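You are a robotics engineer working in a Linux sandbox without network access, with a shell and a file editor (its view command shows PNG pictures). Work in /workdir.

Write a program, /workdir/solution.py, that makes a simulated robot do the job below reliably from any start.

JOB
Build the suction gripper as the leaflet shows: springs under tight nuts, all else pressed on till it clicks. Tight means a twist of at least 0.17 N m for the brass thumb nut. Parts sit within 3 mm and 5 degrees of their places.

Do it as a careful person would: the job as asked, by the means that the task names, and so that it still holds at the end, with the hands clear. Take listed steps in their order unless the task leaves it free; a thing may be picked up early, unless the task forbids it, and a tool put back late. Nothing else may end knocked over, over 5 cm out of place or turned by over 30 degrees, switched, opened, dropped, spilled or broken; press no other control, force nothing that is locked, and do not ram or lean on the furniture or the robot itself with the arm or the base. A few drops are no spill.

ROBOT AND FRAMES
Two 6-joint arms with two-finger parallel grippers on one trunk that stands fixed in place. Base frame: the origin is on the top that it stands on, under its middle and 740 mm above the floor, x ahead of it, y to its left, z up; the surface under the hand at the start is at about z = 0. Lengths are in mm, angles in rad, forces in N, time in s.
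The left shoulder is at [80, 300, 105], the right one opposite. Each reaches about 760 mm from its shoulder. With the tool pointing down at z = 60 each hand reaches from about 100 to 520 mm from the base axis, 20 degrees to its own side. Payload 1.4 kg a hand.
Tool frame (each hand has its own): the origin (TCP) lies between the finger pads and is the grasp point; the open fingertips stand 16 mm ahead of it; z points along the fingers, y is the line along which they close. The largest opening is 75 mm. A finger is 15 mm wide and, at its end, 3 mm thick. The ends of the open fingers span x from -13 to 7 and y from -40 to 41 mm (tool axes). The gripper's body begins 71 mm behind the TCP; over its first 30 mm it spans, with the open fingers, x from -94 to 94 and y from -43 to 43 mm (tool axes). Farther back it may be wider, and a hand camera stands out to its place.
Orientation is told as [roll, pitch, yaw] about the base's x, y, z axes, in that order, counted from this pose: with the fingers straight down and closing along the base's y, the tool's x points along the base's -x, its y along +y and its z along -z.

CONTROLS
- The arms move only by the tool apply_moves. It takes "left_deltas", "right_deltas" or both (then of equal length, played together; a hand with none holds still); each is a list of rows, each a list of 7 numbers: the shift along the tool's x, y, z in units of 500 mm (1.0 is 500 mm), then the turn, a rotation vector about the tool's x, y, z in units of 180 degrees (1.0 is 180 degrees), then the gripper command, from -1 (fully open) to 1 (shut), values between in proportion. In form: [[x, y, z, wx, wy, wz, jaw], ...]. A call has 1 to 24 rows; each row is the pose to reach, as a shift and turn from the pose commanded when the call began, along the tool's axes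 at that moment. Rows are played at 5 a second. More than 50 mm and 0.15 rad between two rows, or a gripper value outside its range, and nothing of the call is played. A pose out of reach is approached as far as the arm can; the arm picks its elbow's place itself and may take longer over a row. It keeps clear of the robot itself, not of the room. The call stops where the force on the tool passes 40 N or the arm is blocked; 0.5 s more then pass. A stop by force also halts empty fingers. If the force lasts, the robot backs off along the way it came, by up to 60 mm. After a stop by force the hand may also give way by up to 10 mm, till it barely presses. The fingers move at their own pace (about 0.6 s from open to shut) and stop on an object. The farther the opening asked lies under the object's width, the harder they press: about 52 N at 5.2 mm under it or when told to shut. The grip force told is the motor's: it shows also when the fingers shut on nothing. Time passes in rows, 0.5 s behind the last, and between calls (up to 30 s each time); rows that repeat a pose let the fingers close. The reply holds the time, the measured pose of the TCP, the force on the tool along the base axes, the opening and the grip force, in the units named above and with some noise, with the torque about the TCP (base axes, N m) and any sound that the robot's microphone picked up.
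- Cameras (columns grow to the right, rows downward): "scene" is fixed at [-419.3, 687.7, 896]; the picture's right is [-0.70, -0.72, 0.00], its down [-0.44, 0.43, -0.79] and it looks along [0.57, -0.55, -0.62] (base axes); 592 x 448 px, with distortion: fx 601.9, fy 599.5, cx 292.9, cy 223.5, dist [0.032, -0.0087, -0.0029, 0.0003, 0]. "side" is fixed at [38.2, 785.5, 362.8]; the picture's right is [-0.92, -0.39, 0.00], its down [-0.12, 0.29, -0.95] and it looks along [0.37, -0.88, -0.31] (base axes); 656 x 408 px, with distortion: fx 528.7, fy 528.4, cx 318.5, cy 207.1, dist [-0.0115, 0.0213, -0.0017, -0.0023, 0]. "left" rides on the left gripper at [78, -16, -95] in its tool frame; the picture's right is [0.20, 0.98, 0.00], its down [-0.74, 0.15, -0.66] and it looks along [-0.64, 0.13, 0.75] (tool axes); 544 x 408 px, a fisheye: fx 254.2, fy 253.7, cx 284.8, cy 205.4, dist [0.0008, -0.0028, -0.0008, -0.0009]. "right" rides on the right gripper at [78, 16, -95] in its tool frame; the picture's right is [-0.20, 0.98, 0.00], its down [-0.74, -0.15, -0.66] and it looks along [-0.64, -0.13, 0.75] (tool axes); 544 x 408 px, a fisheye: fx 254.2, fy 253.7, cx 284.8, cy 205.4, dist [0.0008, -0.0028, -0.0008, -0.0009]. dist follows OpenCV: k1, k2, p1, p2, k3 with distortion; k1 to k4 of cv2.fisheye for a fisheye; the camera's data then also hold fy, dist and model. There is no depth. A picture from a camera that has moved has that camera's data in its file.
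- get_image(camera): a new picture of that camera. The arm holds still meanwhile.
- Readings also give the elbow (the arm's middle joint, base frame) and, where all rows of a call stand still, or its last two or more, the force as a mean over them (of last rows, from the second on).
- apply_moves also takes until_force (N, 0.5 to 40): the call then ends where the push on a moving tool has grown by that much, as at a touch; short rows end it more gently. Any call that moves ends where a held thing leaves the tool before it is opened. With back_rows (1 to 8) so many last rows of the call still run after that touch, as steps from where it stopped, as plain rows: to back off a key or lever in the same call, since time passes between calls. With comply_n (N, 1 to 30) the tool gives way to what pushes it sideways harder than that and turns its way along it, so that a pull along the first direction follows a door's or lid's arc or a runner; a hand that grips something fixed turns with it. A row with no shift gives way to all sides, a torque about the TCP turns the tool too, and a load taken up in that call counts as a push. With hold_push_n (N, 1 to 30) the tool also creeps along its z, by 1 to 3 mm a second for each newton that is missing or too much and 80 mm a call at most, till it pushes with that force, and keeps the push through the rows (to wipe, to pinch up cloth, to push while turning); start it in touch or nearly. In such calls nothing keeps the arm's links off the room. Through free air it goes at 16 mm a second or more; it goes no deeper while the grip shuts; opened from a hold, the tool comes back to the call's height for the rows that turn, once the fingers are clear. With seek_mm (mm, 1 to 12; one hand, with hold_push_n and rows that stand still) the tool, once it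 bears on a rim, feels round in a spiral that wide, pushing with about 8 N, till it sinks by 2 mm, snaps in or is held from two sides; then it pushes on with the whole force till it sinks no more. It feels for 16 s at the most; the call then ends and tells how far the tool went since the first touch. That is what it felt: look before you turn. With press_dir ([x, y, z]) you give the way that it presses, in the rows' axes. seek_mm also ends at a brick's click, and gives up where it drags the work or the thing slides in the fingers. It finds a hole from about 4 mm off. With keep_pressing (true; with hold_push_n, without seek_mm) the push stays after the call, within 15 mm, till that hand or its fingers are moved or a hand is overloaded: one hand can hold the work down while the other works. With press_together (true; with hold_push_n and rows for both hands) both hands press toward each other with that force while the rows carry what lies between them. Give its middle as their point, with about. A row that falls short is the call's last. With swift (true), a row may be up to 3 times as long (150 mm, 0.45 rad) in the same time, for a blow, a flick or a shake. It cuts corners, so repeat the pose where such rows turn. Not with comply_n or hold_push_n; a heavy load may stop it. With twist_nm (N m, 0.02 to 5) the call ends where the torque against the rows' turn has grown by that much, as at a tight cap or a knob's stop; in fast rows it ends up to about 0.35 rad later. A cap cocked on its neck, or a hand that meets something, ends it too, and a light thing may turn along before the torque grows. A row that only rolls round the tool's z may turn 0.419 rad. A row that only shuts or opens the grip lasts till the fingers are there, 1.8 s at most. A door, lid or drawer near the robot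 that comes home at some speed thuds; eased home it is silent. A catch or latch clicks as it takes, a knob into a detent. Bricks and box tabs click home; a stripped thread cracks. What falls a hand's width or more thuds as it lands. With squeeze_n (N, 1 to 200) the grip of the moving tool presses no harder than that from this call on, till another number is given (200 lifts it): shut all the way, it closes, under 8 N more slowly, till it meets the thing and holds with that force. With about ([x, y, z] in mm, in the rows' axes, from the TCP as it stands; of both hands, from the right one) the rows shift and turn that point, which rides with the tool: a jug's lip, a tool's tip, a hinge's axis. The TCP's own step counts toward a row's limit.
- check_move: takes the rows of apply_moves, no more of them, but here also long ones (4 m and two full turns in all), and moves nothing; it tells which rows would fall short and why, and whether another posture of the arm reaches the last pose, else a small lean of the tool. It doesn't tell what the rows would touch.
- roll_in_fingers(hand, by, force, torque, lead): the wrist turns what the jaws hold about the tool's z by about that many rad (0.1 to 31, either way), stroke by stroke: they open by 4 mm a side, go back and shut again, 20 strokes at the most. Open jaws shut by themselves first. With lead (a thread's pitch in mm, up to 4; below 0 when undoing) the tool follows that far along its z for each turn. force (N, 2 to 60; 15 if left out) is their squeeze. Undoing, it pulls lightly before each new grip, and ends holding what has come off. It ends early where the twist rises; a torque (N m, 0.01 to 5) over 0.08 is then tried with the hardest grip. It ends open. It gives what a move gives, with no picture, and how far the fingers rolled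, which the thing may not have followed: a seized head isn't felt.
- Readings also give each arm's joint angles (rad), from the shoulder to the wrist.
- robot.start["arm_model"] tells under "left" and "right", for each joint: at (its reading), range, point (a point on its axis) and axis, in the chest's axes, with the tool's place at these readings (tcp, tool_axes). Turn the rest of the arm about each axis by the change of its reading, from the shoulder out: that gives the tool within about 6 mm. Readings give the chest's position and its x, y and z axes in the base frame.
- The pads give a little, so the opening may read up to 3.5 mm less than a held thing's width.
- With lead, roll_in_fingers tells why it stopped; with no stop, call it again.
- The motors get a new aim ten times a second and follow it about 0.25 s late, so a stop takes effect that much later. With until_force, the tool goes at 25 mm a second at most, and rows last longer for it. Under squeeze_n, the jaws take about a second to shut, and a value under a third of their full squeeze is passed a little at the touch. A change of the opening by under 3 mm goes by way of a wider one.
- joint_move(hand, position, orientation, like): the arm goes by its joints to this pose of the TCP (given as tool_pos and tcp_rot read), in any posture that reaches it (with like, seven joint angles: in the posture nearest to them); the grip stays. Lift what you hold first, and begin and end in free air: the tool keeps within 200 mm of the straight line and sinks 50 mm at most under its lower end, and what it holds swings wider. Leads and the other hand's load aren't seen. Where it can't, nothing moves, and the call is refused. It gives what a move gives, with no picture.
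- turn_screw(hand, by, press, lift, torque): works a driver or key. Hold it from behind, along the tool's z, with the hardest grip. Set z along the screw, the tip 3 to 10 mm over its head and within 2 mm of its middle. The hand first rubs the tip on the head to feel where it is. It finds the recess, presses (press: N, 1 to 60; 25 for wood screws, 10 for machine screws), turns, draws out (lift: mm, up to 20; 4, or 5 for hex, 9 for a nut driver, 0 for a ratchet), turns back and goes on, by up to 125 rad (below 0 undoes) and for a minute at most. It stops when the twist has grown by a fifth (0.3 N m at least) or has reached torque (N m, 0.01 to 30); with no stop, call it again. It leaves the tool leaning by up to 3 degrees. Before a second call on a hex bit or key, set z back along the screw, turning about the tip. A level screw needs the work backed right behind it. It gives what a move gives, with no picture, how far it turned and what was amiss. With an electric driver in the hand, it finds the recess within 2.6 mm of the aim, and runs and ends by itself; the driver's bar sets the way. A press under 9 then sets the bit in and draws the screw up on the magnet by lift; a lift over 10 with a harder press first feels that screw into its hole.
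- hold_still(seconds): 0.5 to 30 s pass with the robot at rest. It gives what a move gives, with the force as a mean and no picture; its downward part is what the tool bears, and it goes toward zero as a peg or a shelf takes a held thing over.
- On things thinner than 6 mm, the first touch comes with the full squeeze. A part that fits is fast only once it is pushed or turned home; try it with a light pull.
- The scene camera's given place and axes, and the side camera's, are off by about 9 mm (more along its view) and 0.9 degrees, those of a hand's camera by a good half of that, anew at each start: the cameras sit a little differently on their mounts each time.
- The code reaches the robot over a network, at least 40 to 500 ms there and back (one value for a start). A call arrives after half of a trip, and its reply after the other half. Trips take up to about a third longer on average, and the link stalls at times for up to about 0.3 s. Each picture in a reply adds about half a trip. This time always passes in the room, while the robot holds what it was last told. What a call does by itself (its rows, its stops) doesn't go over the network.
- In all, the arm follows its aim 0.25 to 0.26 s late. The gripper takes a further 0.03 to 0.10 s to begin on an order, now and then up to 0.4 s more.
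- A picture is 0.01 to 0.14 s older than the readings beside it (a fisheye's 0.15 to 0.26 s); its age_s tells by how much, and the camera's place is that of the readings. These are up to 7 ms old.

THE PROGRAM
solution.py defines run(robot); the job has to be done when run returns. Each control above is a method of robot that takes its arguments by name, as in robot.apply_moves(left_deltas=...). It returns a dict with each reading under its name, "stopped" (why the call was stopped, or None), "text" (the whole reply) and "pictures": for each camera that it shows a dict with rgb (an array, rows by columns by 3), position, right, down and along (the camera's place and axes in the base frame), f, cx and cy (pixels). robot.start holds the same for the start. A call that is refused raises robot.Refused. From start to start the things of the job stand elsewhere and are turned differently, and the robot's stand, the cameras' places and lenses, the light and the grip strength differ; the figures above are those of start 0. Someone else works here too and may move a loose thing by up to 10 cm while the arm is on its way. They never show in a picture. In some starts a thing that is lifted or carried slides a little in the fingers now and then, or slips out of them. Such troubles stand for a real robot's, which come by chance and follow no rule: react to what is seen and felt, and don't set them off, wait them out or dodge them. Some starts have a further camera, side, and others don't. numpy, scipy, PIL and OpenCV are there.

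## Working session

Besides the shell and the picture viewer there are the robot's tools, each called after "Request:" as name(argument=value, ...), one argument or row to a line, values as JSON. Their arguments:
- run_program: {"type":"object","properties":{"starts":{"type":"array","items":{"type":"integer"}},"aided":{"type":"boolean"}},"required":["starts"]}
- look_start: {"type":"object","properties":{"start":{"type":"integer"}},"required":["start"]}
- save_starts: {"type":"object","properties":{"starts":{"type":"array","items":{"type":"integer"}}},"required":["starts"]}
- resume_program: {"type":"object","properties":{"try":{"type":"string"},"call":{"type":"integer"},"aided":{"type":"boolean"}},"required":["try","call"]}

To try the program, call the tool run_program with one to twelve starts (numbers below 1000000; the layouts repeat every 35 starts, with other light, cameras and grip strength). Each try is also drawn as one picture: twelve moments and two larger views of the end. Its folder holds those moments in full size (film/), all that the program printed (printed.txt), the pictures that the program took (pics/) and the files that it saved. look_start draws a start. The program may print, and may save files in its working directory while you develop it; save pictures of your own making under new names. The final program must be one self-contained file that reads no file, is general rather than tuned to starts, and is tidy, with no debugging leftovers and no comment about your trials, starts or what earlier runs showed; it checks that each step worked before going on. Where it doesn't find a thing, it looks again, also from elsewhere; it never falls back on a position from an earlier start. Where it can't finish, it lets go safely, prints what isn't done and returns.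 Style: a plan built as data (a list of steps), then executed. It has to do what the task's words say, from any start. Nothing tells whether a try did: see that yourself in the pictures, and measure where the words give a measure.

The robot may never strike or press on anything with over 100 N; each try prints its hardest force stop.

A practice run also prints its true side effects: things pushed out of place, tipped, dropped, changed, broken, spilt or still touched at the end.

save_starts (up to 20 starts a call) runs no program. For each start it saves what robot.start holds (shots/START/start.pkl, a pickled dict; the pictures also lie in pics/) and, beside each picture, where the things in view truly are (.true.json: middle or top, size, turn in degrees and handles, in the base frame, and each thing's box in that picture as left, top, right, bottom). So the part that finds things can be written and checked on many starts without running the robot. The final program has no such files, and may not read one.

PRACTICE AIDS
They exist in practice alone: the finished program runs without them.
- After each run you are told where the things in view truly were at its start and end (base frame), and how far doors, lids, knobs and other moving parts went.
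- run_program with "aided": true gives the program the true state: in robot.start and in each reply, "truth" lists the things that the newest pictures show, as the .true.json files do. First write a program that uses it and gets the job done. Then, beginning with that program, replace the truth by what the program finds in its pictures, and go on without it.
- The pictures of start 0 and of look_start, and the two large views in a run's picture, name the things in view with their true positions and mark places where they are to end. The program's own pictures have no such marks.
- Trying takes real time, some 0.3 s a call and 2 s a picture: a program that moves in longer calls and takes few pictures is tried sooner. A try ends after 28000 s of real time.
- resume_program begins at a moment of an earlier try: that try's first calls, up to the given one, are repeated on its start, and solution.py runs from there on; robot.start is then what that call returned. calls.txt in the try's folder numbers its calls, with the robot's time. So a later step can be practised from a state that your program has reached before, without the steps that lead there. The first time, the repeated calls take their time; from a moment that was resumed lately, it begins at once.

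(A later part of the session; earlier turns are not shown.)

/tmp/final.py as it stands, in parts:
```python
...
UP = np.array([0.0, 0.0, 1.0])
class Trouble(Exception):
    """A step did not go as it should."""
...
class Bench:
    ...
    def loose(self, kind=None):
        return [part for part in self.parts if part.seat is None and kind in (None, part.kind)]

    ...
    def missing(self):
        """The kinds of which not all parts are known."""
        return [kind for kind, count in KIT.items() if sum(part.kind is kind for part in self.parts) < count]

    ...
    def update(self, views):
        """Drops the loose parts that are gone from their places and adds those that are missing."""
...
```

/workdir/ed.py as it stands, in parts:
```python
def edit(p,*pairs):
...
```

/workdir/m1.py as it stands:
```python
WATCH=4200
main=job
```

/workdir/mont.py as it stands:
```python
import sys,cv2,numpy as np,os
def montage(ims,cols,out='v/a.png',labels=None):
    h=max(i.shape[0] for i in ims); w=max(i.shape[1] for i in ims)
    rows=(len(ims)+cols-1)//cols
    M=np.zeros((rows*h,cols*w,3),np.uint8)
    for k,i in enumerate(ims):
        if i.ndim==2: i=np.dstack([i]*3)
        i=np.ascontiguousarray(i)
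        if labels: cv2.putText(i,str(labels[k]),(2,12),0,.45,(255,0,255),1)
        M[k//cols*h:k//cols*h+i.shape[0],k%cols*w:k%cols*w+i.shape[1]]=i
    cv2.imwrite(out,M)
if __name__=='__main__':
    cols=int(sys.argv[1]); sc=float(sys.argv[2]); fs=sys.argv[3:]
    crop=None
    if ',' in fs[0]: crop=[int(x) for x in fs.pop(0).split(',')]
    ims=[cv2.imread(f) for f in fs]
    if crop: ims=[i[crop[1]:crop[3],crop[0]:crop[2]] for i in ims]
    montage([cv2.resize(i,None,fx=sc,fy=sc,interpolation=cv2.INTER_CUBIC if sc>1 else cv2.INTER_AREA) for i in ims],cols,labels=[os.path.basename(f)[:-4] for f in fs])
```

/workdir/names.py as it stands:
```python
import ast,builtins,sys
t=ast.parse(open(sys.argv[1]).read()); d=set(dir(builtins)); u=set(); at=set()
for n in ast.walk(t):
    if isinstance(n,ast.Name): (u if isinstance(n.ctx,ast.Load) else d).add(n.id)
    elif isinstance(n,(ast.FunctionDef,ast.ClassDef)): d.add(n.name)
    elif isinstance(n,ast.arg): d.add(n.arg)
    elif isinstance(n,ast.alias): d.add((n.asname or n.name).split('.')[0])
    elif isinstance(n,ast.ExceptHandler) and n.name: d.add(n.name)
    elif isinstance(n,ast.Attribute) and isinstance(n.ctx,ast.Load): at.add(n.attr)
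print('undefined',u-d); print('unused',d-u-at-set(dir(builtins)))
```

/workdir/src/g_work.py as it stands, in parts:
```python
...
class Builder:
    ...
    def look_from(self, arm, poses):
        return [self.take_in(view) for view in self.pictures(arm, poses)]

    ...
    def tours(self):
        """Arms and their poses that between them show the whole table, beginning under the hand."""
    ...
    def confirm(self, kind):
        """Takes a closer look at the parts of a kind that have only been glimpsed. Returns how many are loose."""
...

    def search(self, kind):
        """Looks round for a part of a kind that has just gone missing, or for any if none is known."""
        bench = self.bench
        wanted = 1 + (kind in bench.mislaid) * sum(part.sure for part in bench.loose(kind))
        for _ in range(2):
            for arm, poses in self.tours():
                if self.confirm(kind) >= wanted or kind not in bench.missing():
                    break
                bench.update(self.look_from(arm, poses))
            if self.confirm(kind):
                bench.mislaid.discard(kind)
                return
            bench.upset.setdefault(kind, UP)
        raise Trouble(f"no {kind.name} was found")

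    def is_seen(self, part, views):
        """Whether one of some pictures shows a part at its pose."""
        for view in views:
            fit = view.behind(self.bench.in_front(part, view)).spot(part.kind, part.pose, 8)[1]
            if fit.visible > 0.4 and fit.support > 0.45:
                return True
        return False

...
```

```bash
cd /workdir && cat > t42.py <<'E'
import cv2,glob
from mont import montage
r='runs/031_start113/'
fs=[r+'pics/%s.png'%n for n in ('596_right','632_right','635_right','639_right')]+sorted(glob.glob(r+'film/*'))[8:10]
ims=[cv2.resize(cv2.imread(f),(544,408)) for f in fs]
montage(ims,3,labels=[f[-13:] for f in fs])
E
python3 t42.py
```

```text
(no output)
```

View /workdir/v/a.png

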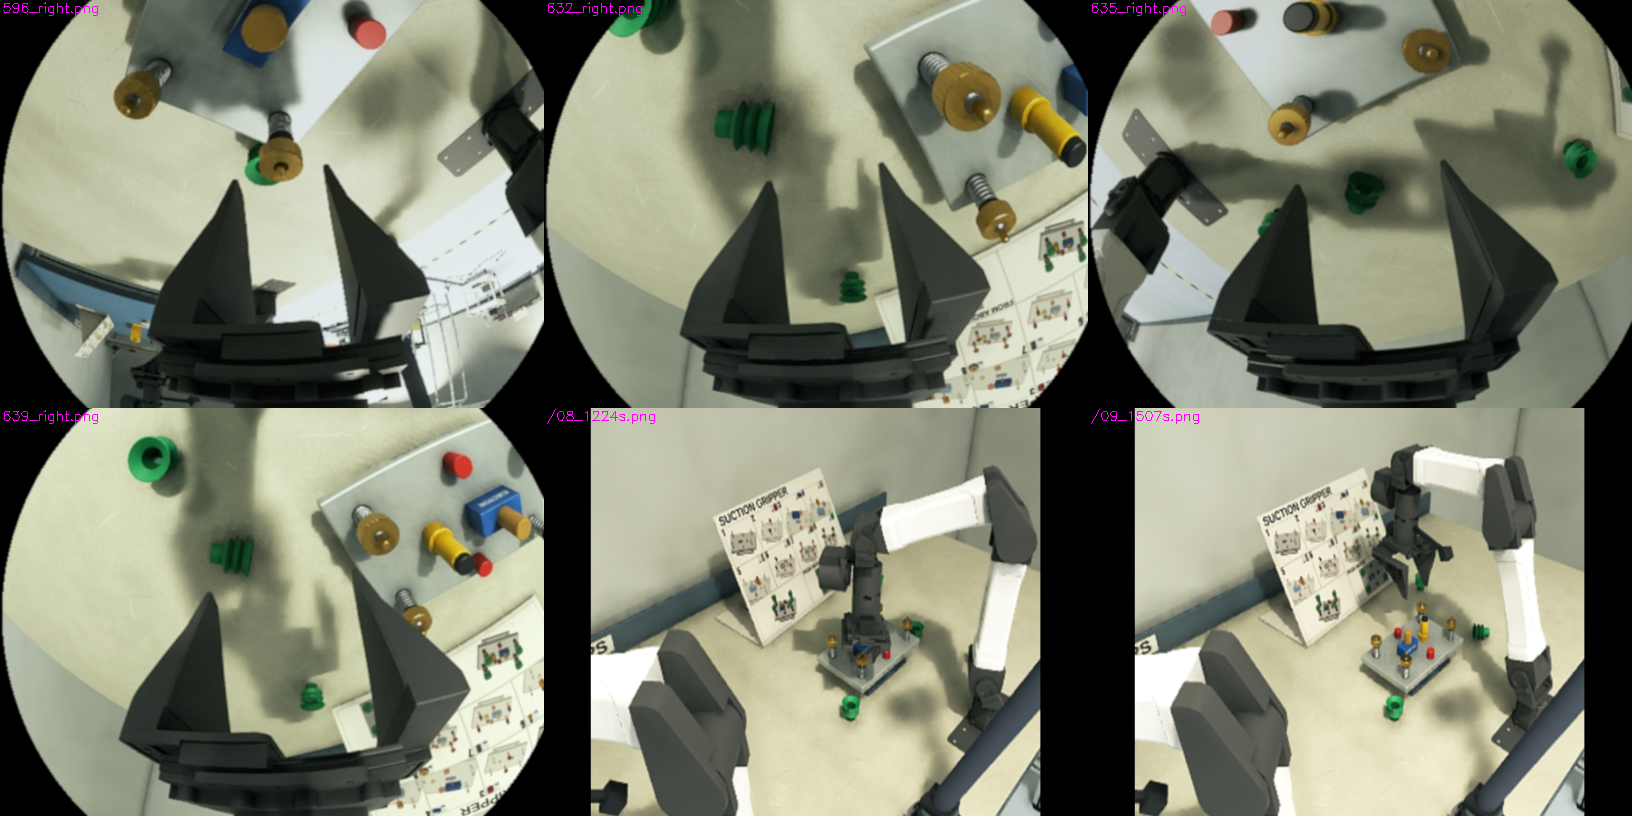

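```bash
cd /workdir && cat > e.py <<'E'
from ed import edit
edit('src/g_work.py',
('    def search(self, kind):','    def is_seen'),'''    def look_for(self, kind, wanted, tours):
        """Goes on tours until so many loose parts of a kind are known. Tells whether they are."""
        for arm, poses in tours:
            if self.confirm(kind) >= wanted or kind not in self.bench.missing():
                return True
            self.bench.update(self.look_from(arm, poses))
        return self.confirm(kind) >= wanted

    def search(self, kind):
        """Looks round for a part of a kind that has just gone missing, or for any if none is known."""
        bench, wanted, first = self.bench, 1, self.tours()
        if kind in bench.mislaid:
            wanted, first = 1 + sum(part.sure for part in bench.loose(kind)), [next(first)]
        if not self.look_for(kind, wanted, first):
            bench.upset.setdefault(kind, UP)
            self.look_for(kind, wanted, self.tours())
        if not self.look_for(kind, 1, self.tours()):
            raise Trouble(f"no {kind.name} was found")
        bench.mislaid.discard(kind)

''')
E
python3 e.py; cat src/*.py > /tmp/final.py; python3 names.py /tmp/final.py; sh mk.sh m1.py; cat m2.py
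```

```text
undefined set()
unused {'__init__', '__str__', '_'}
WATCH=4200
RNG=np.random.default_rng(int(time.time()*1e6)%2**31); DROP=[None]
class Dropper:
    def __init__(s,r): s.r=r
    def __getattr__(s,n): return getattr(s.r,n)
    def apply_moves(s,**k):
        if DROP[0]:
            rows=k.get('left_deltas') or k.get('right_deltas'); i=min(DROP[0],len(rows)-4); DROP[0]=None
            for r in rows[i:i+2]: r[6]=max(-1,1-2*(B[0].arm.gap+12)/75)
            say('>> INJECT',i,len(rows)); rows[i+4:]=[]; r=s.r.apply_moves(**k); a=B[0].arm; a.read(r); a.regain()
            if a.gap>EMPTY_GAP: a.set_opening(0,4)
            raise Stopped('injected drop')
        return s.r.apply_moves(**k)
_put=Builder.put_on; SEEN=set()
def _pp(s,step):
    if step not in SEEN and RNG.random()<.4: DROP[0]=int(RNG.integers(6,10))
    SEEN.add(step); _put(s,step)
Builder.put_on=_pp
def main(robot): job(Dropper(robot))
```

Request:
run_program(
  starts=[36,113,150,151,152,154,155,156,157,158,159,160],
  aided=true,
)

```text
start 36: the program ran to its end; ended at 2043 s after 838 calls; force stops 0; side effects: none; picture: runs/032_start36/film.png
truly, at the start (base frame, mm): spring middle [466.0, 208.0, 13.0], turned 15.0 degrees; spring middle [436.0, -118.0, 13.0], turned 51.0 degrees; spring middle [280.0, 68.0, 13.0], turned 86.0 degrees; spring middle [584.0, 118.0, 13.0], turned 143.0 degrees; vacuum ejector middle [320.0, 276.0, 16.0], turned 107.0 degrees; silencer middle [191.0, 99.0, 13.0], turned -55.0 degrees; box probe middle [459.0, 52.0, 26.0], turned -119.0 degrees; blanking cap middle [200.0, -225.0, 9.0], turned -160.0 degrees; blanking cap middle [601.0, -368.0, 9.0], turned -21.0 degrees; brass thumb nut middle [374.0, -213.0, 8.0], turned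 110.0 degrees; suction cup middle [335.0, -380.0, 19.0], turned -152.0 degrees; brass thumb nut middle [537.0, 348.0, 8.0], turned 20.0 degrees; suction cup middle [432.0, -240.0, 19.0], turned 87.0 degrees; brass thumb nut middle [479.0, -110.0, 8.0], turned 159.0 degrees; suction cup middle [544.0, -117.0, 19.0], turned 74.0 degrees; brass thumb nut middle [388.0, 235.0, 8.0], turned 148.0 degrees
truly, at the end (base frame, mm): spring middle [385.0, 35.0, 63.0], turned 10.0 degrees; spring middle [295.0, -136.0, 63.0], turned 24.0 degrees; spring middle [385.0, -135.0, 63.0], turned -60.0 degrees; spring middle [295.0, 35.0, 63.0], turned 92.0 degrees; vacuum ejector middle [340.0, -26.0, 66.0], turned 90.0 degrees; silencer middle [340.0, -26.0, 87.0], turned -82.0 degrees; box probe middle [340.0, -88.0, 76.0], turned -140.0 degrees; blanking cap middle [290.0, -50.0, 59.0], turned -105.0 degrees; blanking cap middle [390.0, -50.0, 59.0], turned 1.0 degrees; brass thumb nut middle [315.0, -155.0, 8.0], turned 112.0 degrees; suction cup middle [335.0, -380.0, 19.0], turned -152.0 degrees; brass thumb nut middle [295.0, 35.0, 84.0], turned -52.0 degrees; suction cup middle [432.0, -240.0, 19.0], turned 87.0 degrees; brass thumb nut middle [385.0, -135.0, 84.0], turned 165.0 degrees; suction cup middle [544.0, -117.0, 19.0], turned 74.0 degrees; brass thumb nut middle [295.0, -135.0, 84.0], turned 81.0 degrees
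Trying again, as the spring does not show between the fingers.
Trying again, as the brass thumb nut is no longer where it was.
Trying again, as the left arm was stopped: stopped in row 13 (left hand): the held thing left the tool; the commanded pose is now the measured one.
Trying again, as no brass thumb nut within reach.
Trying again, as no brass thumb nut within reach.
Trying again, as no brass thumb nut within reach.
Trying again, as no brass thumb nut within reach.
Trying again, as no brass thumb nut within reach.
Trying again, as no brass thumb nut within reach.
Trying again, as no brass thumb nut within reach.
Trying again, as no brass thumb nut within reach.
Trying again, as no brass thumb nut within reach.
Trying again, as no brass thumb nut within reach.
Trying again, as no brass thumb nut within reach.
Trying again, as no brass thumb nut within reach.
Trying again, as no brass thumb nut within reach.
Trying again, as no brass thumb nut within reach.
Giving up, as the brass thumb nut at (45, 85) on the plate would not go on.
Not done: the brass thumb nut at (45, 85) on the plate.
Not done: the suction cup at (-45, 85) on the plate.
Not done: the suction cup at (45, 85) on the plate.
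Not done: the suction cup at (-45, -85) on the plate.
Not done: the suction cup at (45, -85) on the plate.

start 113: the program ran to its end; ended at 1441 s after 628 calls; force stops 0; side effects: none; picture: runs/032_start113/film.png
truly, at the start (base frame, mm): spring middle [523.0, 68.0, 13.0], turned -116.0 degrees; spring middle [242.0, -239.0, 13.0], turned 28.0 degrees; spring middle [489.0, -75.0, 13.0], turned -83.0 degrees; spring middle [291.0, 36.0, 13.0], turned 172.0 degrees; vacuum ejector middle [451.0, -221.0, 16.0], turned -172.0 degrees; silencer middle [561.0, -20.0, 13.0], turned -12.0 degrees; box probe middle [457.0, -697.0, 26.0], turned -163.0 degrees; blanking cap middle [514.0, -117.0, 9.0], turned 175.0 degrees; blanking cap middle [415.0, -615.0, 9.0], turned -89.0 degrees; brass thumb nut middle [345.0, -114.0, 8.0], turned -48.0 degrees; suction cup middle [313.0, -410.0, 19.0], turned 155.0 degrees; brass thumb nut middle [420.0, -400.0, 8.0], turned 22.0 degrees; suction cup middle [272.0, -104.0, 19.0], turned 80.0 degrees; brass thumb nut middle [436.0, -104.0, 8.0], turned 133.0 degrees; suction cup middle [160.0, -439.0, 19.0], turned 139.0 degrees; brass thumb nut middle [434.0, 163.0, 8.0], turned 73.0 degrees
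truly, at the end (base frame, mm): spring middle [295.0, -165.0, 63.0], turned -154.0 degrees; spring middle [384.0, -165.0, 63.0], turned 55.0 degrees; spring middle [294.0, -335.0, 63.0], turned -119.0 degrees; spring middle [385.0, -335.0, 63.0], turned 108.0 degrees; vacuum ejector middle [340.0, -226.0, 66.0], turned -90.0 degrees; silencer middle [340.0, -226.0, 87.0], turned -26.0 degrees; box probe middle [339.0, -288.0, 77.0], turned -115.0 degrees; blanking cap middle [290.0, -250.0, 59.0], turned 165.0 degrees; blanking cap middle [390.0, -250.0, 59.0], turned -3.0 degrees; brass thumb nut middle [385.0, -165.0, 84.0], turned -118.0 degrees; suction cup middle [296.0, -335.0, 114.0], turned -176.0 degrees; brass thumb nut middle [385.0, -335.0, 84.0], turned 16.0 degrees; suction cup middle [295.0, -165.0, 113.0], turned 44.0 degrees; brass thumb nut middle [295.0, -335.0, 84.0], turned 79.0 degrees; suction cup middle [385.0, -165.0, 113.0], turned -120.0 degrees; brass thumb nut middle [295.0, -165.0, 84.0], turned 13.0 degrees
The gripper is built.

start 150: the program ran to its end; ended at 1326 s after 597 calls; force stops 0; side effects: none; picture: runs/032_start150/film.png
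truly, at the start (base frame, mm): spring middle [284.0, 8.0, 13.0], turned 50.0 degrees; spring middle [503.0, -79.0, 13.0], turned 4.0 degrees; spring middle [406.0, -22.0, 13.0], turned -99.0 degrees; spring middle [499.0, 0.0, 13.0], turned 0.0 degrees; vacuum ejector middle [384.0, 25.0, 16.0], turned -26.0 degrees; silencer middle [445.0, -207.0, 13.0], turned 137.0 degrees; box probe middle [234.0, -202.0, 26.0], turned 36.0 degrees; blanking cap middle [348.0, -382.0, 9.0], turned 167.0 degrees; blanking cap middle [459.0, -265.0, 9.0], turned -164.0 degrees; brass thumb nut middle [273.0, 152.0, 8.0], turned -152.0 degrees; suction cup middle [405.0, -583.0, 19.0], turned 74.0 degrees; brass thumb nut middle [326.0, 271.0, 8.0], turned -98.0 degrees; suction cup middle [210.0, -547.0, 19.0], turned 84.0 degrees; brass thumb nut middle [508.0, 77.0, 8.0], turned 150.0 degrees; suction cup middle [244.0, -406.0, 19.0], turned 126.0 degrees; brass thumb nut middle [153.0, -98.0, 8.0], turned -33.0 degrees
truly, at the end (base frame, mm): spring middle [385.0, -235.0, 63.0], turned -3.0 degrees; spring middle [384.0, -65.0, 63.0], turned 11.0 degrees; spring middle [295.0, -235.0, 63.0], turned -160.0 degrees; spring middle [295.0, -65.0, 63.0], turned 20.0 degrees; vacuum ejector middle [340.0, -126.0, 66.0], turned 90.0 degrees; silencer middle [340.0, -126.0, 87.0], turned 153.0 degrees; box probe middle [340.0, -188.0, 76.0], turned -17.0 degrees; blanking cap middle [290.0, -150.0, 59.0], turned -144.0 degrees; blanking cap middle [390.0, -150.0, 59.0], turned -157.0 degrees; brass thumb nut middle [295.0, -235.0, 84.0], turned 137.0 degrees; suction cup middle [295.0, -235.0, 113.0], turned 128.0 degrees; brass thumb nut middle [385.0, -65.0, 84.0], turned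 -165.0 degrees; suction cup middle [385.0, -65.0, 113.0], turned 179.0 degrees; brass thumb nut middle [295.0, -65.0, 84.0], turned 103.0 degrees; suction cup middle [295.0, -64.0, 113.0], turned -159.0 degrees; brass thumb nut middle [385.0, -235.0, 84.0], turned -100.0 degrees
The gripper is built.

start 151: the program ran to its end; ended at 1313 s after 625 calls; force stops 0; side effects: none; picture: runs/032_start151/film.png
truly, at the start (base frame, mm): spring middle [513.0, 426.0, 13.0], turned -50.0 degrees; spring middle [520.0, 357.0, 13.0], turned 154.0 degrees; spring middle [453.0, 466.0, 13.0], turned 137.0 degrees; spring middle [363.0, 586.0, 13.0], turned 158.0 degrees; vacuum ejector middle [272.0, 550.0, 16.0], turned 88.0 degrees; silencer middle [486.0, 152.0, 13.0], turned -128.0 degrees; box probe middle [449.0, 314.0, 26.0], turned -22.0 degrees; blanking cap middle [447.0, 141.0, 9.0], turned 176.0 degrees; blanking cap middle [335.0, -152.0, 9.0], turned 33.0 degrees; brass thumb nut middle [489.0, 218.0, 8.0], turned -89.0 degrees; suction cup middle [186.0, -16.0, 19.0], turned -19.0 degrees; brass thumb nut middle [396.0, 436.0, 8.0], turned 94.0 degrees; suction cup middle [326.0, 281.0, 19.0], turned -107.0 degrees; brass thumb nut middle [352.0, 343.0, 8.0], turned 123.0 degrees; suction cup middle [196.0, 119.0, 19.0], turned -117.0 degrees; brass thumb nut middle [383.0, 528.0, 8.0], turned 35.0 degrees
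truly, at the end (base frame, mm): spring middle [295.0, 235.0, 63.0], turned -81.0 degrees; spring middle [384.0, 235.0, 63.0], turned 133.0 degrees; spring middle [294.0, 65.0, 63.0], turned 66.0 degrees; spring middle [385.0, 65.0, 63.0], turned 74.0 degrees; vacuum ejector middle [340.0, 174.0, 66.0], turned -90.0 degrees; silencer middle [340.0, 174.0, 87.0], turned -133.0 degrees; box probe middle [340.0, 112.0, 77.0], turned -59.0 degrees; blanking cap middle [290.0, 150.0, 59.0], turned 142.0 degrees; blanking cap middle [390.0, 150.0, 59.0], turned 67.0 degrees; brass thumb nut middle [295.0, 235.0, 84.0], turned -137.0 degrees; suction cup middle [385.0, 235.0, 113.0], turned 36.0 degrees; brass thumb nut middle [385.0, 65.0, 84.0], turned 16.0 degrees; suction cup middle [385.0, 65.0, 113.0], turned 122.0 degrees; brass thumb nut middle [385.0, 235.0, 84.0], turned 91.0 degrees; suction cup middle [295.0, 235.0, 113.0], turned -80.0 degrees; brass thumb nut middle [295.0, 65.0, 84.0], turned -59.0 degrees
Trying again, as the suction cup has shifted in the fingers.
The gripper is built.

start 152: the program ran to its end; ended at 1321 s after 560 calls; force stops 0; side effects: none; picture: runs/032_start152/film.png
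truly, at the start (base frame, mm): spring middle [176.0, 87.0, 13.0], turned -80.0 degrees; spring middle [340.0, 360.0, 13.0], turned -115.0 degrees; spring middle [430.0, 266.0, 13.0], turned -70.0 degrees; spring middle [282.0, 82.0, 13.0], turned 96.0 degrees; vacuum ejector middle [462.0, 134.0, 16.0], turned -169.0 degrees; silencer middle [366.0, 232.0, 13.0], turned 130.0 degrees; box probe middle [446.0, -2.0, 26.0], turned 1.0 degrees; blanking cap middle [451.0, -117.0, 9.0], turned 172.0 degrees; blanking cap middle [205.0, -386.0, 9.0], turned -36.0 degrees; brass thumb nut middle [191.0, -124.0, 8.0], turned -171.0 degrees; suction cup middle [565.0, -347.0, 19.0], turned -8.0 degrees; brass thumb nut middle [506.0, -95.0, 8.0], turned -80.0 degrees; suction cup middle [364.0, -256.0, 19.0], turned 74.0 degrees; brass thumb nut middle [142.0, 129.0, 8.0], turned -53.0 degrees; suction cup middle [483.0, -165.0, 19.0], turned -82.0 degrees; brass thumb nut middle [512.0, 207.0, 8.0], turned 92.0 degrees
truly, at the end (base frame, mm): spring middle [385.0, -135.0, 63.0], turned -126.0 degrees; spring middle [294.0, 35.0, 63.0], turned -176.0 degrees; spring middle [385.0, 35.0, 63.0], turned -108.0 degrees; spring middle [294.0, -135.0, 63.0], turned 47.0 degrees; vacuum ejector middle [340.0, -26.0, 66.0], turned 90.0 degrees; silencer middle [340.0, -26.0, 87.0], turned 93.0 degrees; box probe middle [340.0, -88.0, 76.0], turned -56.0 degrees; blanking cap middle [390.0, -50.0, 59.0], turned -177.0 degrees; blanking cap middle [290.0, -50.0, 59.0], turned 67.0 degrees; brass thumb nut middle [385.0, -135.0, 84.0], turned 145.0 degrees; suction cup middle [385.0, -135.0, 113.0], turned 24.0 degrees; brass thumb nut middle [295.0, 35.0, 84.0], turned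 -93.0 degrees; suction cup middle [385.0, 35.0, 113.0], turned 113.0 degrees; brass thumb nut middle [295.0, -135.0, 84.0], turned -115.0 degrees; suction cup middle [295.0, -135.0, 113.0], turned -65.0 degrees; brass thumb nut middle [385.0, 35.0, 84.0], turned 53.0 degrees
Trying again, as the fingers closed to 22.3 mm on the box probe.
The gripper is built.

start 154: the program ran to its end; ended at 1168 s after 565 calls; force stops 0; side effects: none; picture: runs/032_start154/film.png
truly, at the start (base frame, mm): spring middle [360.0, 153.0, 13.0], turned -136.0 degrees; spring middle [416.0, 248.0, 13.0], turned 131.0 degrees; spring middle [395.0, 458.0, 13.0], turned 32.0 degrees; spring middle [265.0, 163.0, 13.0], turned 114.0 degrees; vacuum ejector middle [212.0, 128.0, 16.0], turned -144.0 degrees; silencer middle [434.0, 128.0, 13.0], turned -115.0 degrees; box probe middle [308.0, -479.0, 26.0], turned -34.0 degrees; blanking cap middle [504.0, -400.0, 9.0], turned 138.0 degrees; blanking cap middle [495.0, -239.0, 9.0], turned -150.0 degrees; brass thumb nut middle [179.0, -126.0, 8.0], turned 50.0 degrees; suction cup middle [479.0, -101.0, 19.0], turned -37.0 degrees; brass thumb nut middle [188.0, 222.0, 8.0], turned 112.0 degrees; suction cup middle [310.0, -171.0, 19.0], turned 117.0 degrees; brass thumb nut middle [201.0, 286.0, 8.0], turned -147.0 degrees; suction cup middle [257.0, -313.0, 19.0], turned -8.0 degrees; brass thumb nut middle [464.0, 320.0, 8.0], turned -140.0 degrees
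truly, at the end (base frame, mm): spring middle [334.0, 85.0, 63.0], turned 102.0 degrees; spring middle [335.0, -85.0, 63.0], turned -52.0 degrees; spring middle [245.0, 85.0, 63.0], turned 102.0 degrees; vacuum ejector middle [290.0, 24.0, 66.0], turned 90.0 degrees; silencer middle [290.0, 24.0, 87.0], turned -140.0 degrees; box probe middle [290.0, -38.0, 76.0], turned 52.0 degrees; blanking cap middle [340.0, 0.0, 59.0], turned -163.0 degrees; blanking cap middle [240.0, 0.0, 59.0], turned -167.0 degrees; suction cup middle [245.0, -85.0, 113.0], turned -13.0 degrees; brass thumb nut middle [245.0, 85.0, 84.0], turned 42.0 degrees; suction cup middle [335.0, 85.0, 113.0], turned 144.0 degrees; brass thumb nut middle [335.0, 85.0, 84.0], turned 130.0 degrees; suction cup middle [335.0, -85.0, 113.0], turned 33.0 degrees; brass thumb nut middle [335.0, -85.0, 84.0], turned 143.0 degrees; suction cup middle [245.0, 86.0, 113.0], turned 31.0 degrees
The gripper is built.

start 155: the program ran to its end; ended at 1372 s after 620 calls; force stops 0; side effects: none; picture: runs/032_start155/film.png
truly, at the start (base frame, mm): spring middle [458.0, -263.0, 13.0], turned 77.0 degrees; spring middle [375.0, 40.0, 13.0], turned -104.0 degrees; spring middle [228.0, 25.0, 13.0], turned 42.0 degrees; spring middle [212.0, 179.0, 13.0], turned 33.0 degrees; vacuum ejector middle [270.0, 161.0, 16.0], turned -32.0 degrees; silencer middle [86.0, 109.0, 13.0], turned 23.0 degrees; box probe middle [394.0, -201.0, 26.0], turned -47.0 degrees; blanking cap middle [289.0, -580.0, 9.0], turned -144.0 degrees; blanking cap middle [439.0, -186.0, 9.0], turned 167.0 degrees; brass thumb nut middle [354.0, 206.0, 8.0], turned -62.0 degrees; suction cup middle [431.0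, -30.0, 19.0], turned -65.0 degrees; brass thumb nut middle [423.0, 140.0, 8.0], turned 56.0 degrees; suction cup middle [359.0, -308.0, 19.0], turned 114.0 degrees; brass thumb nut middle [275.0, 302.0, 8.0], turned -61.0 degrees; suction cup middle [492.0, -127.0, 19.0], turned 43.0 degrees; brass thumb nut middle [343.0, 118.0, 8.0], turned -167.0 degrees
truly, at the end (base frame, mm): spring middle [334.0, -185.0, 63.0], turned 94.0 degrees; spring middle [245.0, -15.0, 63.0], turned 179.0 degrees; spring middle [245.0, -185.0, 63.0], turned -28.0 degrees; spring middle [335.0, -15.0, 63.0], turned -1.0 degrees; vacuum ejector middle [290.0, -76.0, 66.0], turned -90.0 degrees; silencer middle [290.0, -76.0, 87.0], turned -31.0 degrees; box probe middle [290.0, -138.0, 77.0], turned -27.0 degrees; blanking cap middle [240.0, -100.0, 59.0], turned -46.0 degrees; blanking cap middle [340.0, -100.0, 59.0], turned 174.0 degrees; brass thumb nut middle [335.0, -15.0, 84.0], turned -109.0 degrees; suction cup middle [245.0, -185.0, 113.0], turned -69.0 degrees; brass thumb nut middle [245.0, -185.0, 84.0], turned -7.0 degrees; suction cup middle [245.0, -15.0, 113.0], turned 172.0 degrees; brass thumb nut middle [245.0, -15.0, 84.0], turned -138.0 degrees; suction cup middle [336.0, -185.0, 113.0], turned -1.0 degrees; brass thumb nut middle [335.0, -185.0, 84.0], turned 142.0 degrees
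Trying again, as the vacuum ejector is no longer where it was.
Trying again, as the vacuum ejector is no longer where it was.
Trying again, as the vacuum ejector has shifted in the fingers.
The gripper is built.

start 156: the program ran to its end; ended at 1496 s after 738 calls; force stops 0; side effects: none; picture: runs/032_start156/film.png
truly, at the start (base frame, mm): spring middle [387.0, 211.0, 13.0], turned 8.0 degrees; spring middle [371.0, 333.0, 13.0], turned -179.0 degrees; spring middle [185.0, 188.0, 13.0], turned -98.0 degrees; spring middle [496.0, 118.0, 13.0], turned -158.0 degrees; vacuum ejector middle [462.0, 41.0, 16.0], turned 115.0 degrees; silencer middle [526.0, 68.0, 13.0], turned -92.0 degrees; box probe middle [333.0, -446.0, 26.0], turned 35.0 degrees; blanking cap middle [408.0, -227.0, 9.0], turned 113.0 degrees; blanking cap middle [414.0, -126.0, 9.0], turned 169.0 degrees; brass thumb nut middle [263.0, 353.0, 8.0], turned 156.0 degrees; suction cup middle [336.0, 189.0, 19.0], turned 26.0 degrees; brass thumb nut middle [254.0, 288.0, 8.0], turned 118.0 degrees; suction cup middle [513.0, -349.0, 19.0], turned 26.0 degrees; brass thumb nut middle [413.0, 272.0, 8.0], turned -27.0 degrees; suction cup middle [432.0, -333.0, 19.0], turned 165.0 degrees; brass thumb nut middle [436.0, 340.0, 8.0], turned -110.0 degrees
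truly, at the end (base frame, mm): spring middle [295.0, -35.0, 63.0], turned -54.0 degrees; spring middle [384.0, -35.0, 63.0], turned 130.0 degrees; spring middle [385.0, 136.0, 63.0], turned -105.0 degrees; spring middle [294.0, 135.0, 63.0], turned -158.0 degrees; vacuum ejector middle [340.0, 74.0, 66.0], turned 90.0 degrees; silencer middle [340.0, 74.0, 87.0], turned -104.0 degrees; box probe middle [340.0, 12.0, 76.0], turned 112.0 degrees; blanking cap middle [290.0, 50.0, 59.0], turned 157.0 degrees; blanking cap middle [390.0, 50.0, 59.0], turned 126.0 degrees; brass thumb nut middle [385.0, 135.0, 84.0], turned 98.0 degrees; suction cup middle [295.0, 135.0, 113.0], turned -91.0 degrees; brass thumb nut middle [295.0, 135.0, 84.0], turned 57.0 degrees; suction cup middle [295.0, -35.0, 113.0], turned 82.0 degrees; brass thumb nut middle [385.0, -35.0, 84.0], turned -87.0 degrees; suction cup middle [385.0, 135.0, 113.0], turned -137.0 degrees; brass thumb nut middle [295.0, -35.0, 84.0], turned 170.0 degrees
Trying again, as the blanking cap is no longer where it was.
Trying again, as the fingers closed to 26.3 mm on the blanking cap.
Trying again, as the right arm was stopped: stopped in row 6 (right hand): the held thing left the tool; the commanded pose is now the measured one.
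Trying again, as the suction cup is no longer where it was.
The gripper is built.

start 157: the program ran to its end; ended at 1164 s after 591 calls; force stops 0; side effects: none; picture: runs/032_start157/film.png
truly, at the start (base frame, mm): spring middle [251.0, 64.0, 13.0], turned 44.0 degrees; spring middle [433.0, -30.0, 13.0], turned 142.0 degrees; spring middle [302.0, 84.0, 13.0], turned 38.0 degrees; spring middle [233.0, 17.0, 13.0], turned -145.0 degrees; vacuum ejector middle [447.0, 21.0, 16.0], turned 26.0 degrees; silencer middle [138.0, 187.0, 13.0], turned -117.0 degrees; box probe middle [383.0, -246.0, 26.0], turned -144.0 degrees; blanking cap middle [495.0, -537.0, 9.0], turned -44.0 degrees; blanking cap middle [224.0, -461.0, 9.0], turned -28.0 degrees; brass thumb nut middle [473.0, -149.0, 8.0], turned 26.0 degrees; suction cup middle [498.0, -39.0, 19.0], turned 86.0 degrees; brass thumb nut middle [430.0, 169.0, 8.0], turned -63.0 degrees; suction cup middle [542.0, -335.0, 19.0], turned 65.0 degrees; brass thumb nut middle [339.0, 34.0, 8.0], turned -107.0 degrees; suction cup middle [466.0, -385.0, 19.0], turned 18.0 degrees; brass thumb nut middle [487.0, 187.0, 8.0], turned -111.0 degrees
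truly, at the end (base frame, mm): spring middle [295.0, -185.0, 63.0], turned 20.0 degrees; spring middle [294.0, -15.0, 63.0], turned -169.0 degrees; spring middle [384.0, -14.0, 63.0], turned 30.0 degrees; spring middle [385.0, -185.0, 63.0], turned 172.0 degrees; vacuum ejector middle [340.0, -76.0, 66.0], turned 90.0 degrees; silencer middle [340.0, -76.0, 87.0], turned -150.0 degrees; box probe middle [340.0, -138.0, 76.0], turned -66.0 degrees; blanking cap middle [390.0, -100.0, 59.0], turned 17.0 degrees; blanking cap middle [290.0, -100.0, 59.0], turned 58.0 degrees; brass thumb nut middle [385.0, -185.0, 84.0], turned 20.0 degrees; suction cup middle [385.0, -185.0, 113.0], turned 87.0 degrees; brass thumb nut middle [385.0, -15.0, 84.0], turned -112.0 degrees; suction cup middle [296.0, -185.0, 113.0], turned 97.0 degrees; brass thumb nut middle [295.0, -185.0, 84.0], turned 178.0 degrees; suction cup middle [295.0, -15.0, 113.0], turned 80.0 degrees; brass thumb nut middle [295.0, -15.0, 84.0], turned -172.0 degrees
The gripper is built.

start 158: the program ran to its end; ended at 1585 s after 732 calls; force stops 1, the hardest at 40 N; side effects: none; picture: runs/032_start158/film.png
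truly, at the start (base frame, mm): spring middle [506.0, 155.0, 13.0], turned -85.0 degrees; spring middle [184.0, 11.0, 13.0], turned 112.0 degrees; spring middle [304.0, 325.0, 13.0], turned 168.0 degrees; spring middle [255.0, 399.0, 13.0], turned 179.0 degrees; vacuum ejector middle [420.0, 236.0, 16.0], turned 77.0 degrees; silencer middle [497.0, 112.0, 13.0], turned 170.0 degrees; box probe middle [330.0, -69.0, 26.0], turned 98.0 degrees; blanking cap middle [364.0, -303.0, 9.0], turned 45.0 degrees; blanking cap middle [576.0, -286.0, 9.0], turned 12.0 degrees; brass thumb nut middle [399.0, -91.0, 8.0], turned 126.0 degrees; suction cup middle [434.0, 171.0, 19.0], turned -13.0 degrees; brass thumb nut middle [334.0, 374.0, 8.0], turned -43.0 degrees; suction cup middle [361.0, 190.0, 19.0], turned -8.0 degrees; brass thumb nut middle [528.0, 423.0, 8.0], turned -5.0 degrees; suction cup middle [405.0, -428.0, 19.0], turned -148.0 degrees; brass thumb nut middle [555.0, 327.0, 8.0], turned -112.0 degrees
truly, at the end (base frame, mm): spring middle [295.0, 136.0, 63.0], turned -107.0 degrees; spring middle [385.0, -35.0, 63.0], turned 77.0 degrees; spring middle [295.0, -35.0, 63.0], turned 107.0 degrees; spring middle [384.0, 135.0, 63.0], turned 117.0 degrees; vacuum ejector middle [340.0, 74.0, 66.0], turned -90.0 degrees; silencer middle [340.0, 74.0, 87.0], turned 133.0 degrees; box probe middle [340.0, 12.0, 76.0], turned 141.0 degrees; blanking cap middle [290.0, 50.0, 59.0], turned 96.0 degrees; blanking cap middle [390.0, 50.0, 59.0], turned 45.0 degrees; brass thumb nut middle [385.0, -35.0, 84.0], turned -139.0 degrees; suction cup middle [385.0, 135.0, 113.0], turned -33.0 degrees; brass thumb nut middle [295.0, -35.0, 84.0], turned -132.0 degrees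; suction cup middle [295.0, 135.0, 114.0], turned -108.0 degrees; brass thumb nut middle [385.0, 135.0, 84.0], turned -73.0 degrees; suction cup middle [385.0, -35.0, 113.0], turned -89.0 degrees; brass thumb nut middle [295.0, 135.0, 84.0], turned -178.0 degrees
Trying again, as the blanking cap does not show between the fingers.
Trying again, as the left arm was stopped: stopped in row 2 (left hand): the force on the tool passed its limit at 40 N (the readings are from after the stop); the commanded pose is now the measured one.
Trying again, as the left arm was stopped: stopped in row 5 (left hand): the held thing left the tool; the commanded pose is now the measured one.
The gripper is built.

start 159: the program ran to its end; ended at 1395 s after 684 calls; force stops 0; side effects: none; picture: runs/032_start159/film.png
truly, at the start (base frame, mm): spring middle [489.0, -57.0, 13.0], turned 118.0 degrees; spring middle [174.0, 45.0, 13.0], turned 79.0 degrees; spring middle [493.0, 400.0, 13.0], turned -153.0 degrees; spring middle [415.0, 264.0, 13.0], turned 89.0 degrees; vacuum ejector middle [549.0, 56.0, 16.0], turned 59.0 degrees; silencer middle [259.0, 439.0, 13.0], turned -177.0 degrees; box probe middle [399.0, -275.0, 26.0], turned 92.0 degrees; blanking cap middle [363.0, -75.0, 9.0], turned -94.0 degrees; blanking cap middle [600.0, -190.0, 9.0], turned -16.0 degrees; brass thumb nut middle [238.0, 212.0, 8.0], turned -158.0 degrees; suction cup middle [314.0, -375.0, 19.0], turned -156.0 degrees; brass thumb nut middle [375.0, 484.0, 8.0], turned 102.0 degrees; suction cup middle [118.0, -63.0, 19.0], turned 26.0 degrees; brass thumb nut middle [442.0, 341.0, 8.0], turned -10.0 degrees; suction cup middle [332.0, -284.0, 19.0], turned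 -58.0 degrees; brass thumb nut middle [556.0, 253.0, 8.0], turned 19.0 degrees
truly, at the end (base frame, mm): spring middle [295.0, 135.0, 63.0], turned 157.0 degrees; spring middle [384.0, -35.0, 63.0], turned 63.0 degrees; spring middle [385.0, 135.0, 63.0], turned 166.0 degrees; spring middle [294.0, -35.0, 63.0], turned 40.0 degrees; vacuum ejector middle [340.0, 74.0, 66.0], turned 90.0 degrees; silencer middle [340.0, 74.0, 87.0], turned 113.0 degrees; box probe middle [340.0, 12.0, 76.0], turned 136.0 degrees; blanking cap middle [290.0, 50.0, 59.0], turned -29.0 degrees; blanking cap middle [390.0, 50.0, 59.0], turned 20.0 degrees; brass thumb nut middle [385.0, 135.0, 84.0], turned 163.0 degrees; suction cup middle [295.0, -35.0, 113.0], turned -88.0 degrees; brass thumb nut middle [385.0, -35.0, 84.0], turned 9.0 degrees; suction cup middle [295.0, 135.0, 114.0], turned 70.0 degrees; brass thumb nut middle [295.0, -35.0, 84.0], turned -89.0 degrees; suction cup middle [385.0, 135.0, 113.0], turned 44.0 degrees; brass thumb nut middle [295.0, 135.0, 84.0], turned 50.0 degrees
Trying again, as the left arm was stopped: stopped in row 23 (left hand): the held thing left the tool; the commanded pose is now the measured one.
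Trying again, as the spring is no longer where it was.
Trying again, as the spring is no longer where it was.
Trying again, as the left arm was stopped: stopped in row 5 (left hand): the held thing left the tool; the commanded pose is now the measured one.
Trying again, as the left arm was stopped: stopped in row 15 (left hand): the held thing left the tool; the commanded pose is now the measured one.
The gripper is built.

start 160: the program ran to its end; ended at 1269 s after 601 calls; force stops 0; side effects: none; picture: runs/032_start160/film.png
truly, at the start (base frame, mm): spring middle [537.0, 406.0, 13.0], turned -32.0 degrees; spring middle [423.0, 396.0, 13.0], turned 128.0 degrees; spring middle [454.0, 82.0, 13.0], turned -117.0 degrees; spring middle [500.0, 26.0, 13.0], turned -45.0 degrees; vacuum ejector middle [299.0, 386.0, 16.0], turned -108.0 degrees; silencer middle [349.0, 334.0, 13.0], turned 57.0 degrees; box probe middle [357.0, -274.0, 26.0], turned 136.0 degrees; blanking cap middle [432.0, -233.0, 9.0], turned -160.0 degrees; blanking cap middle [492.0, -165.0, 9.0], turned 129.0 degrees; brass thumb nut middle [516.0, 150.0, 8.0], turned 127.0 degrees; suction cup middle [354.0, -85.0, 19.0], turned -45.0 degrees; brass thumb nut middle [422.0, 248.0, 8.0], turned 2.0 degrees; suction cup middle [481.0, -307.0, 19.0], turned -92.0 degrees; brass thumb nut middle [487.0, 226.0, 8.0], turned 110.0 degrees; suction cup middle [265.0, -77.0, 19.0], turned 43.0 degrees; brass thumb nut middle [386.0, 189.0, 8.0], turned -112.0 degrees
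truly, at the end (base frame, mm): spring middle [385.0, 135.0, 63.0], turned -70.0 degrees; spring middle [385.0, -35.0, 63.0], turned 65.0 degrees; spring middle [295.0, -35.0, 63.0], turned -144.0 degrees; spring middle [295.0, 136.0, 63.0], turned -33.0 degrees; vacuum ejector middle [340.0, 74.0, 66.0], turned 90.0 degrees; silencer middle [340.0, 74.0, 87.0], turned 11.0 degrees; box probe middle [340.0, 12.0, 76.0], turned 180.0 degrees; blanking cap middle [290.0, 50.0, 59.0], turned -117.0 degrees; blanking cap middle [390.0, 50.0, 59.0], turned 159.0 degrees; brass thumb nut middle [295.0, 135.0, 84.0], turned 52.0 degrees; suction cup middle [385.0, -35.0, 113.0], turned -173.0 degrees; brass thumb nut middle [385.0, -35.0, 84.0], turned -49.0 degrees; suction cup middle [385.0, 135.0, 113.0], turned 17.0 degrees; brass thumb nut middle [295.0, -35.0, 84.0], turned 45.0 degrees; suction cup middle [295.0, 135.0, 113.0], turned 102.0 degrees; brass thumb nut middle [385.0, 135.0, 84.0], turned 136.0 degrees
The gripper is built.
```

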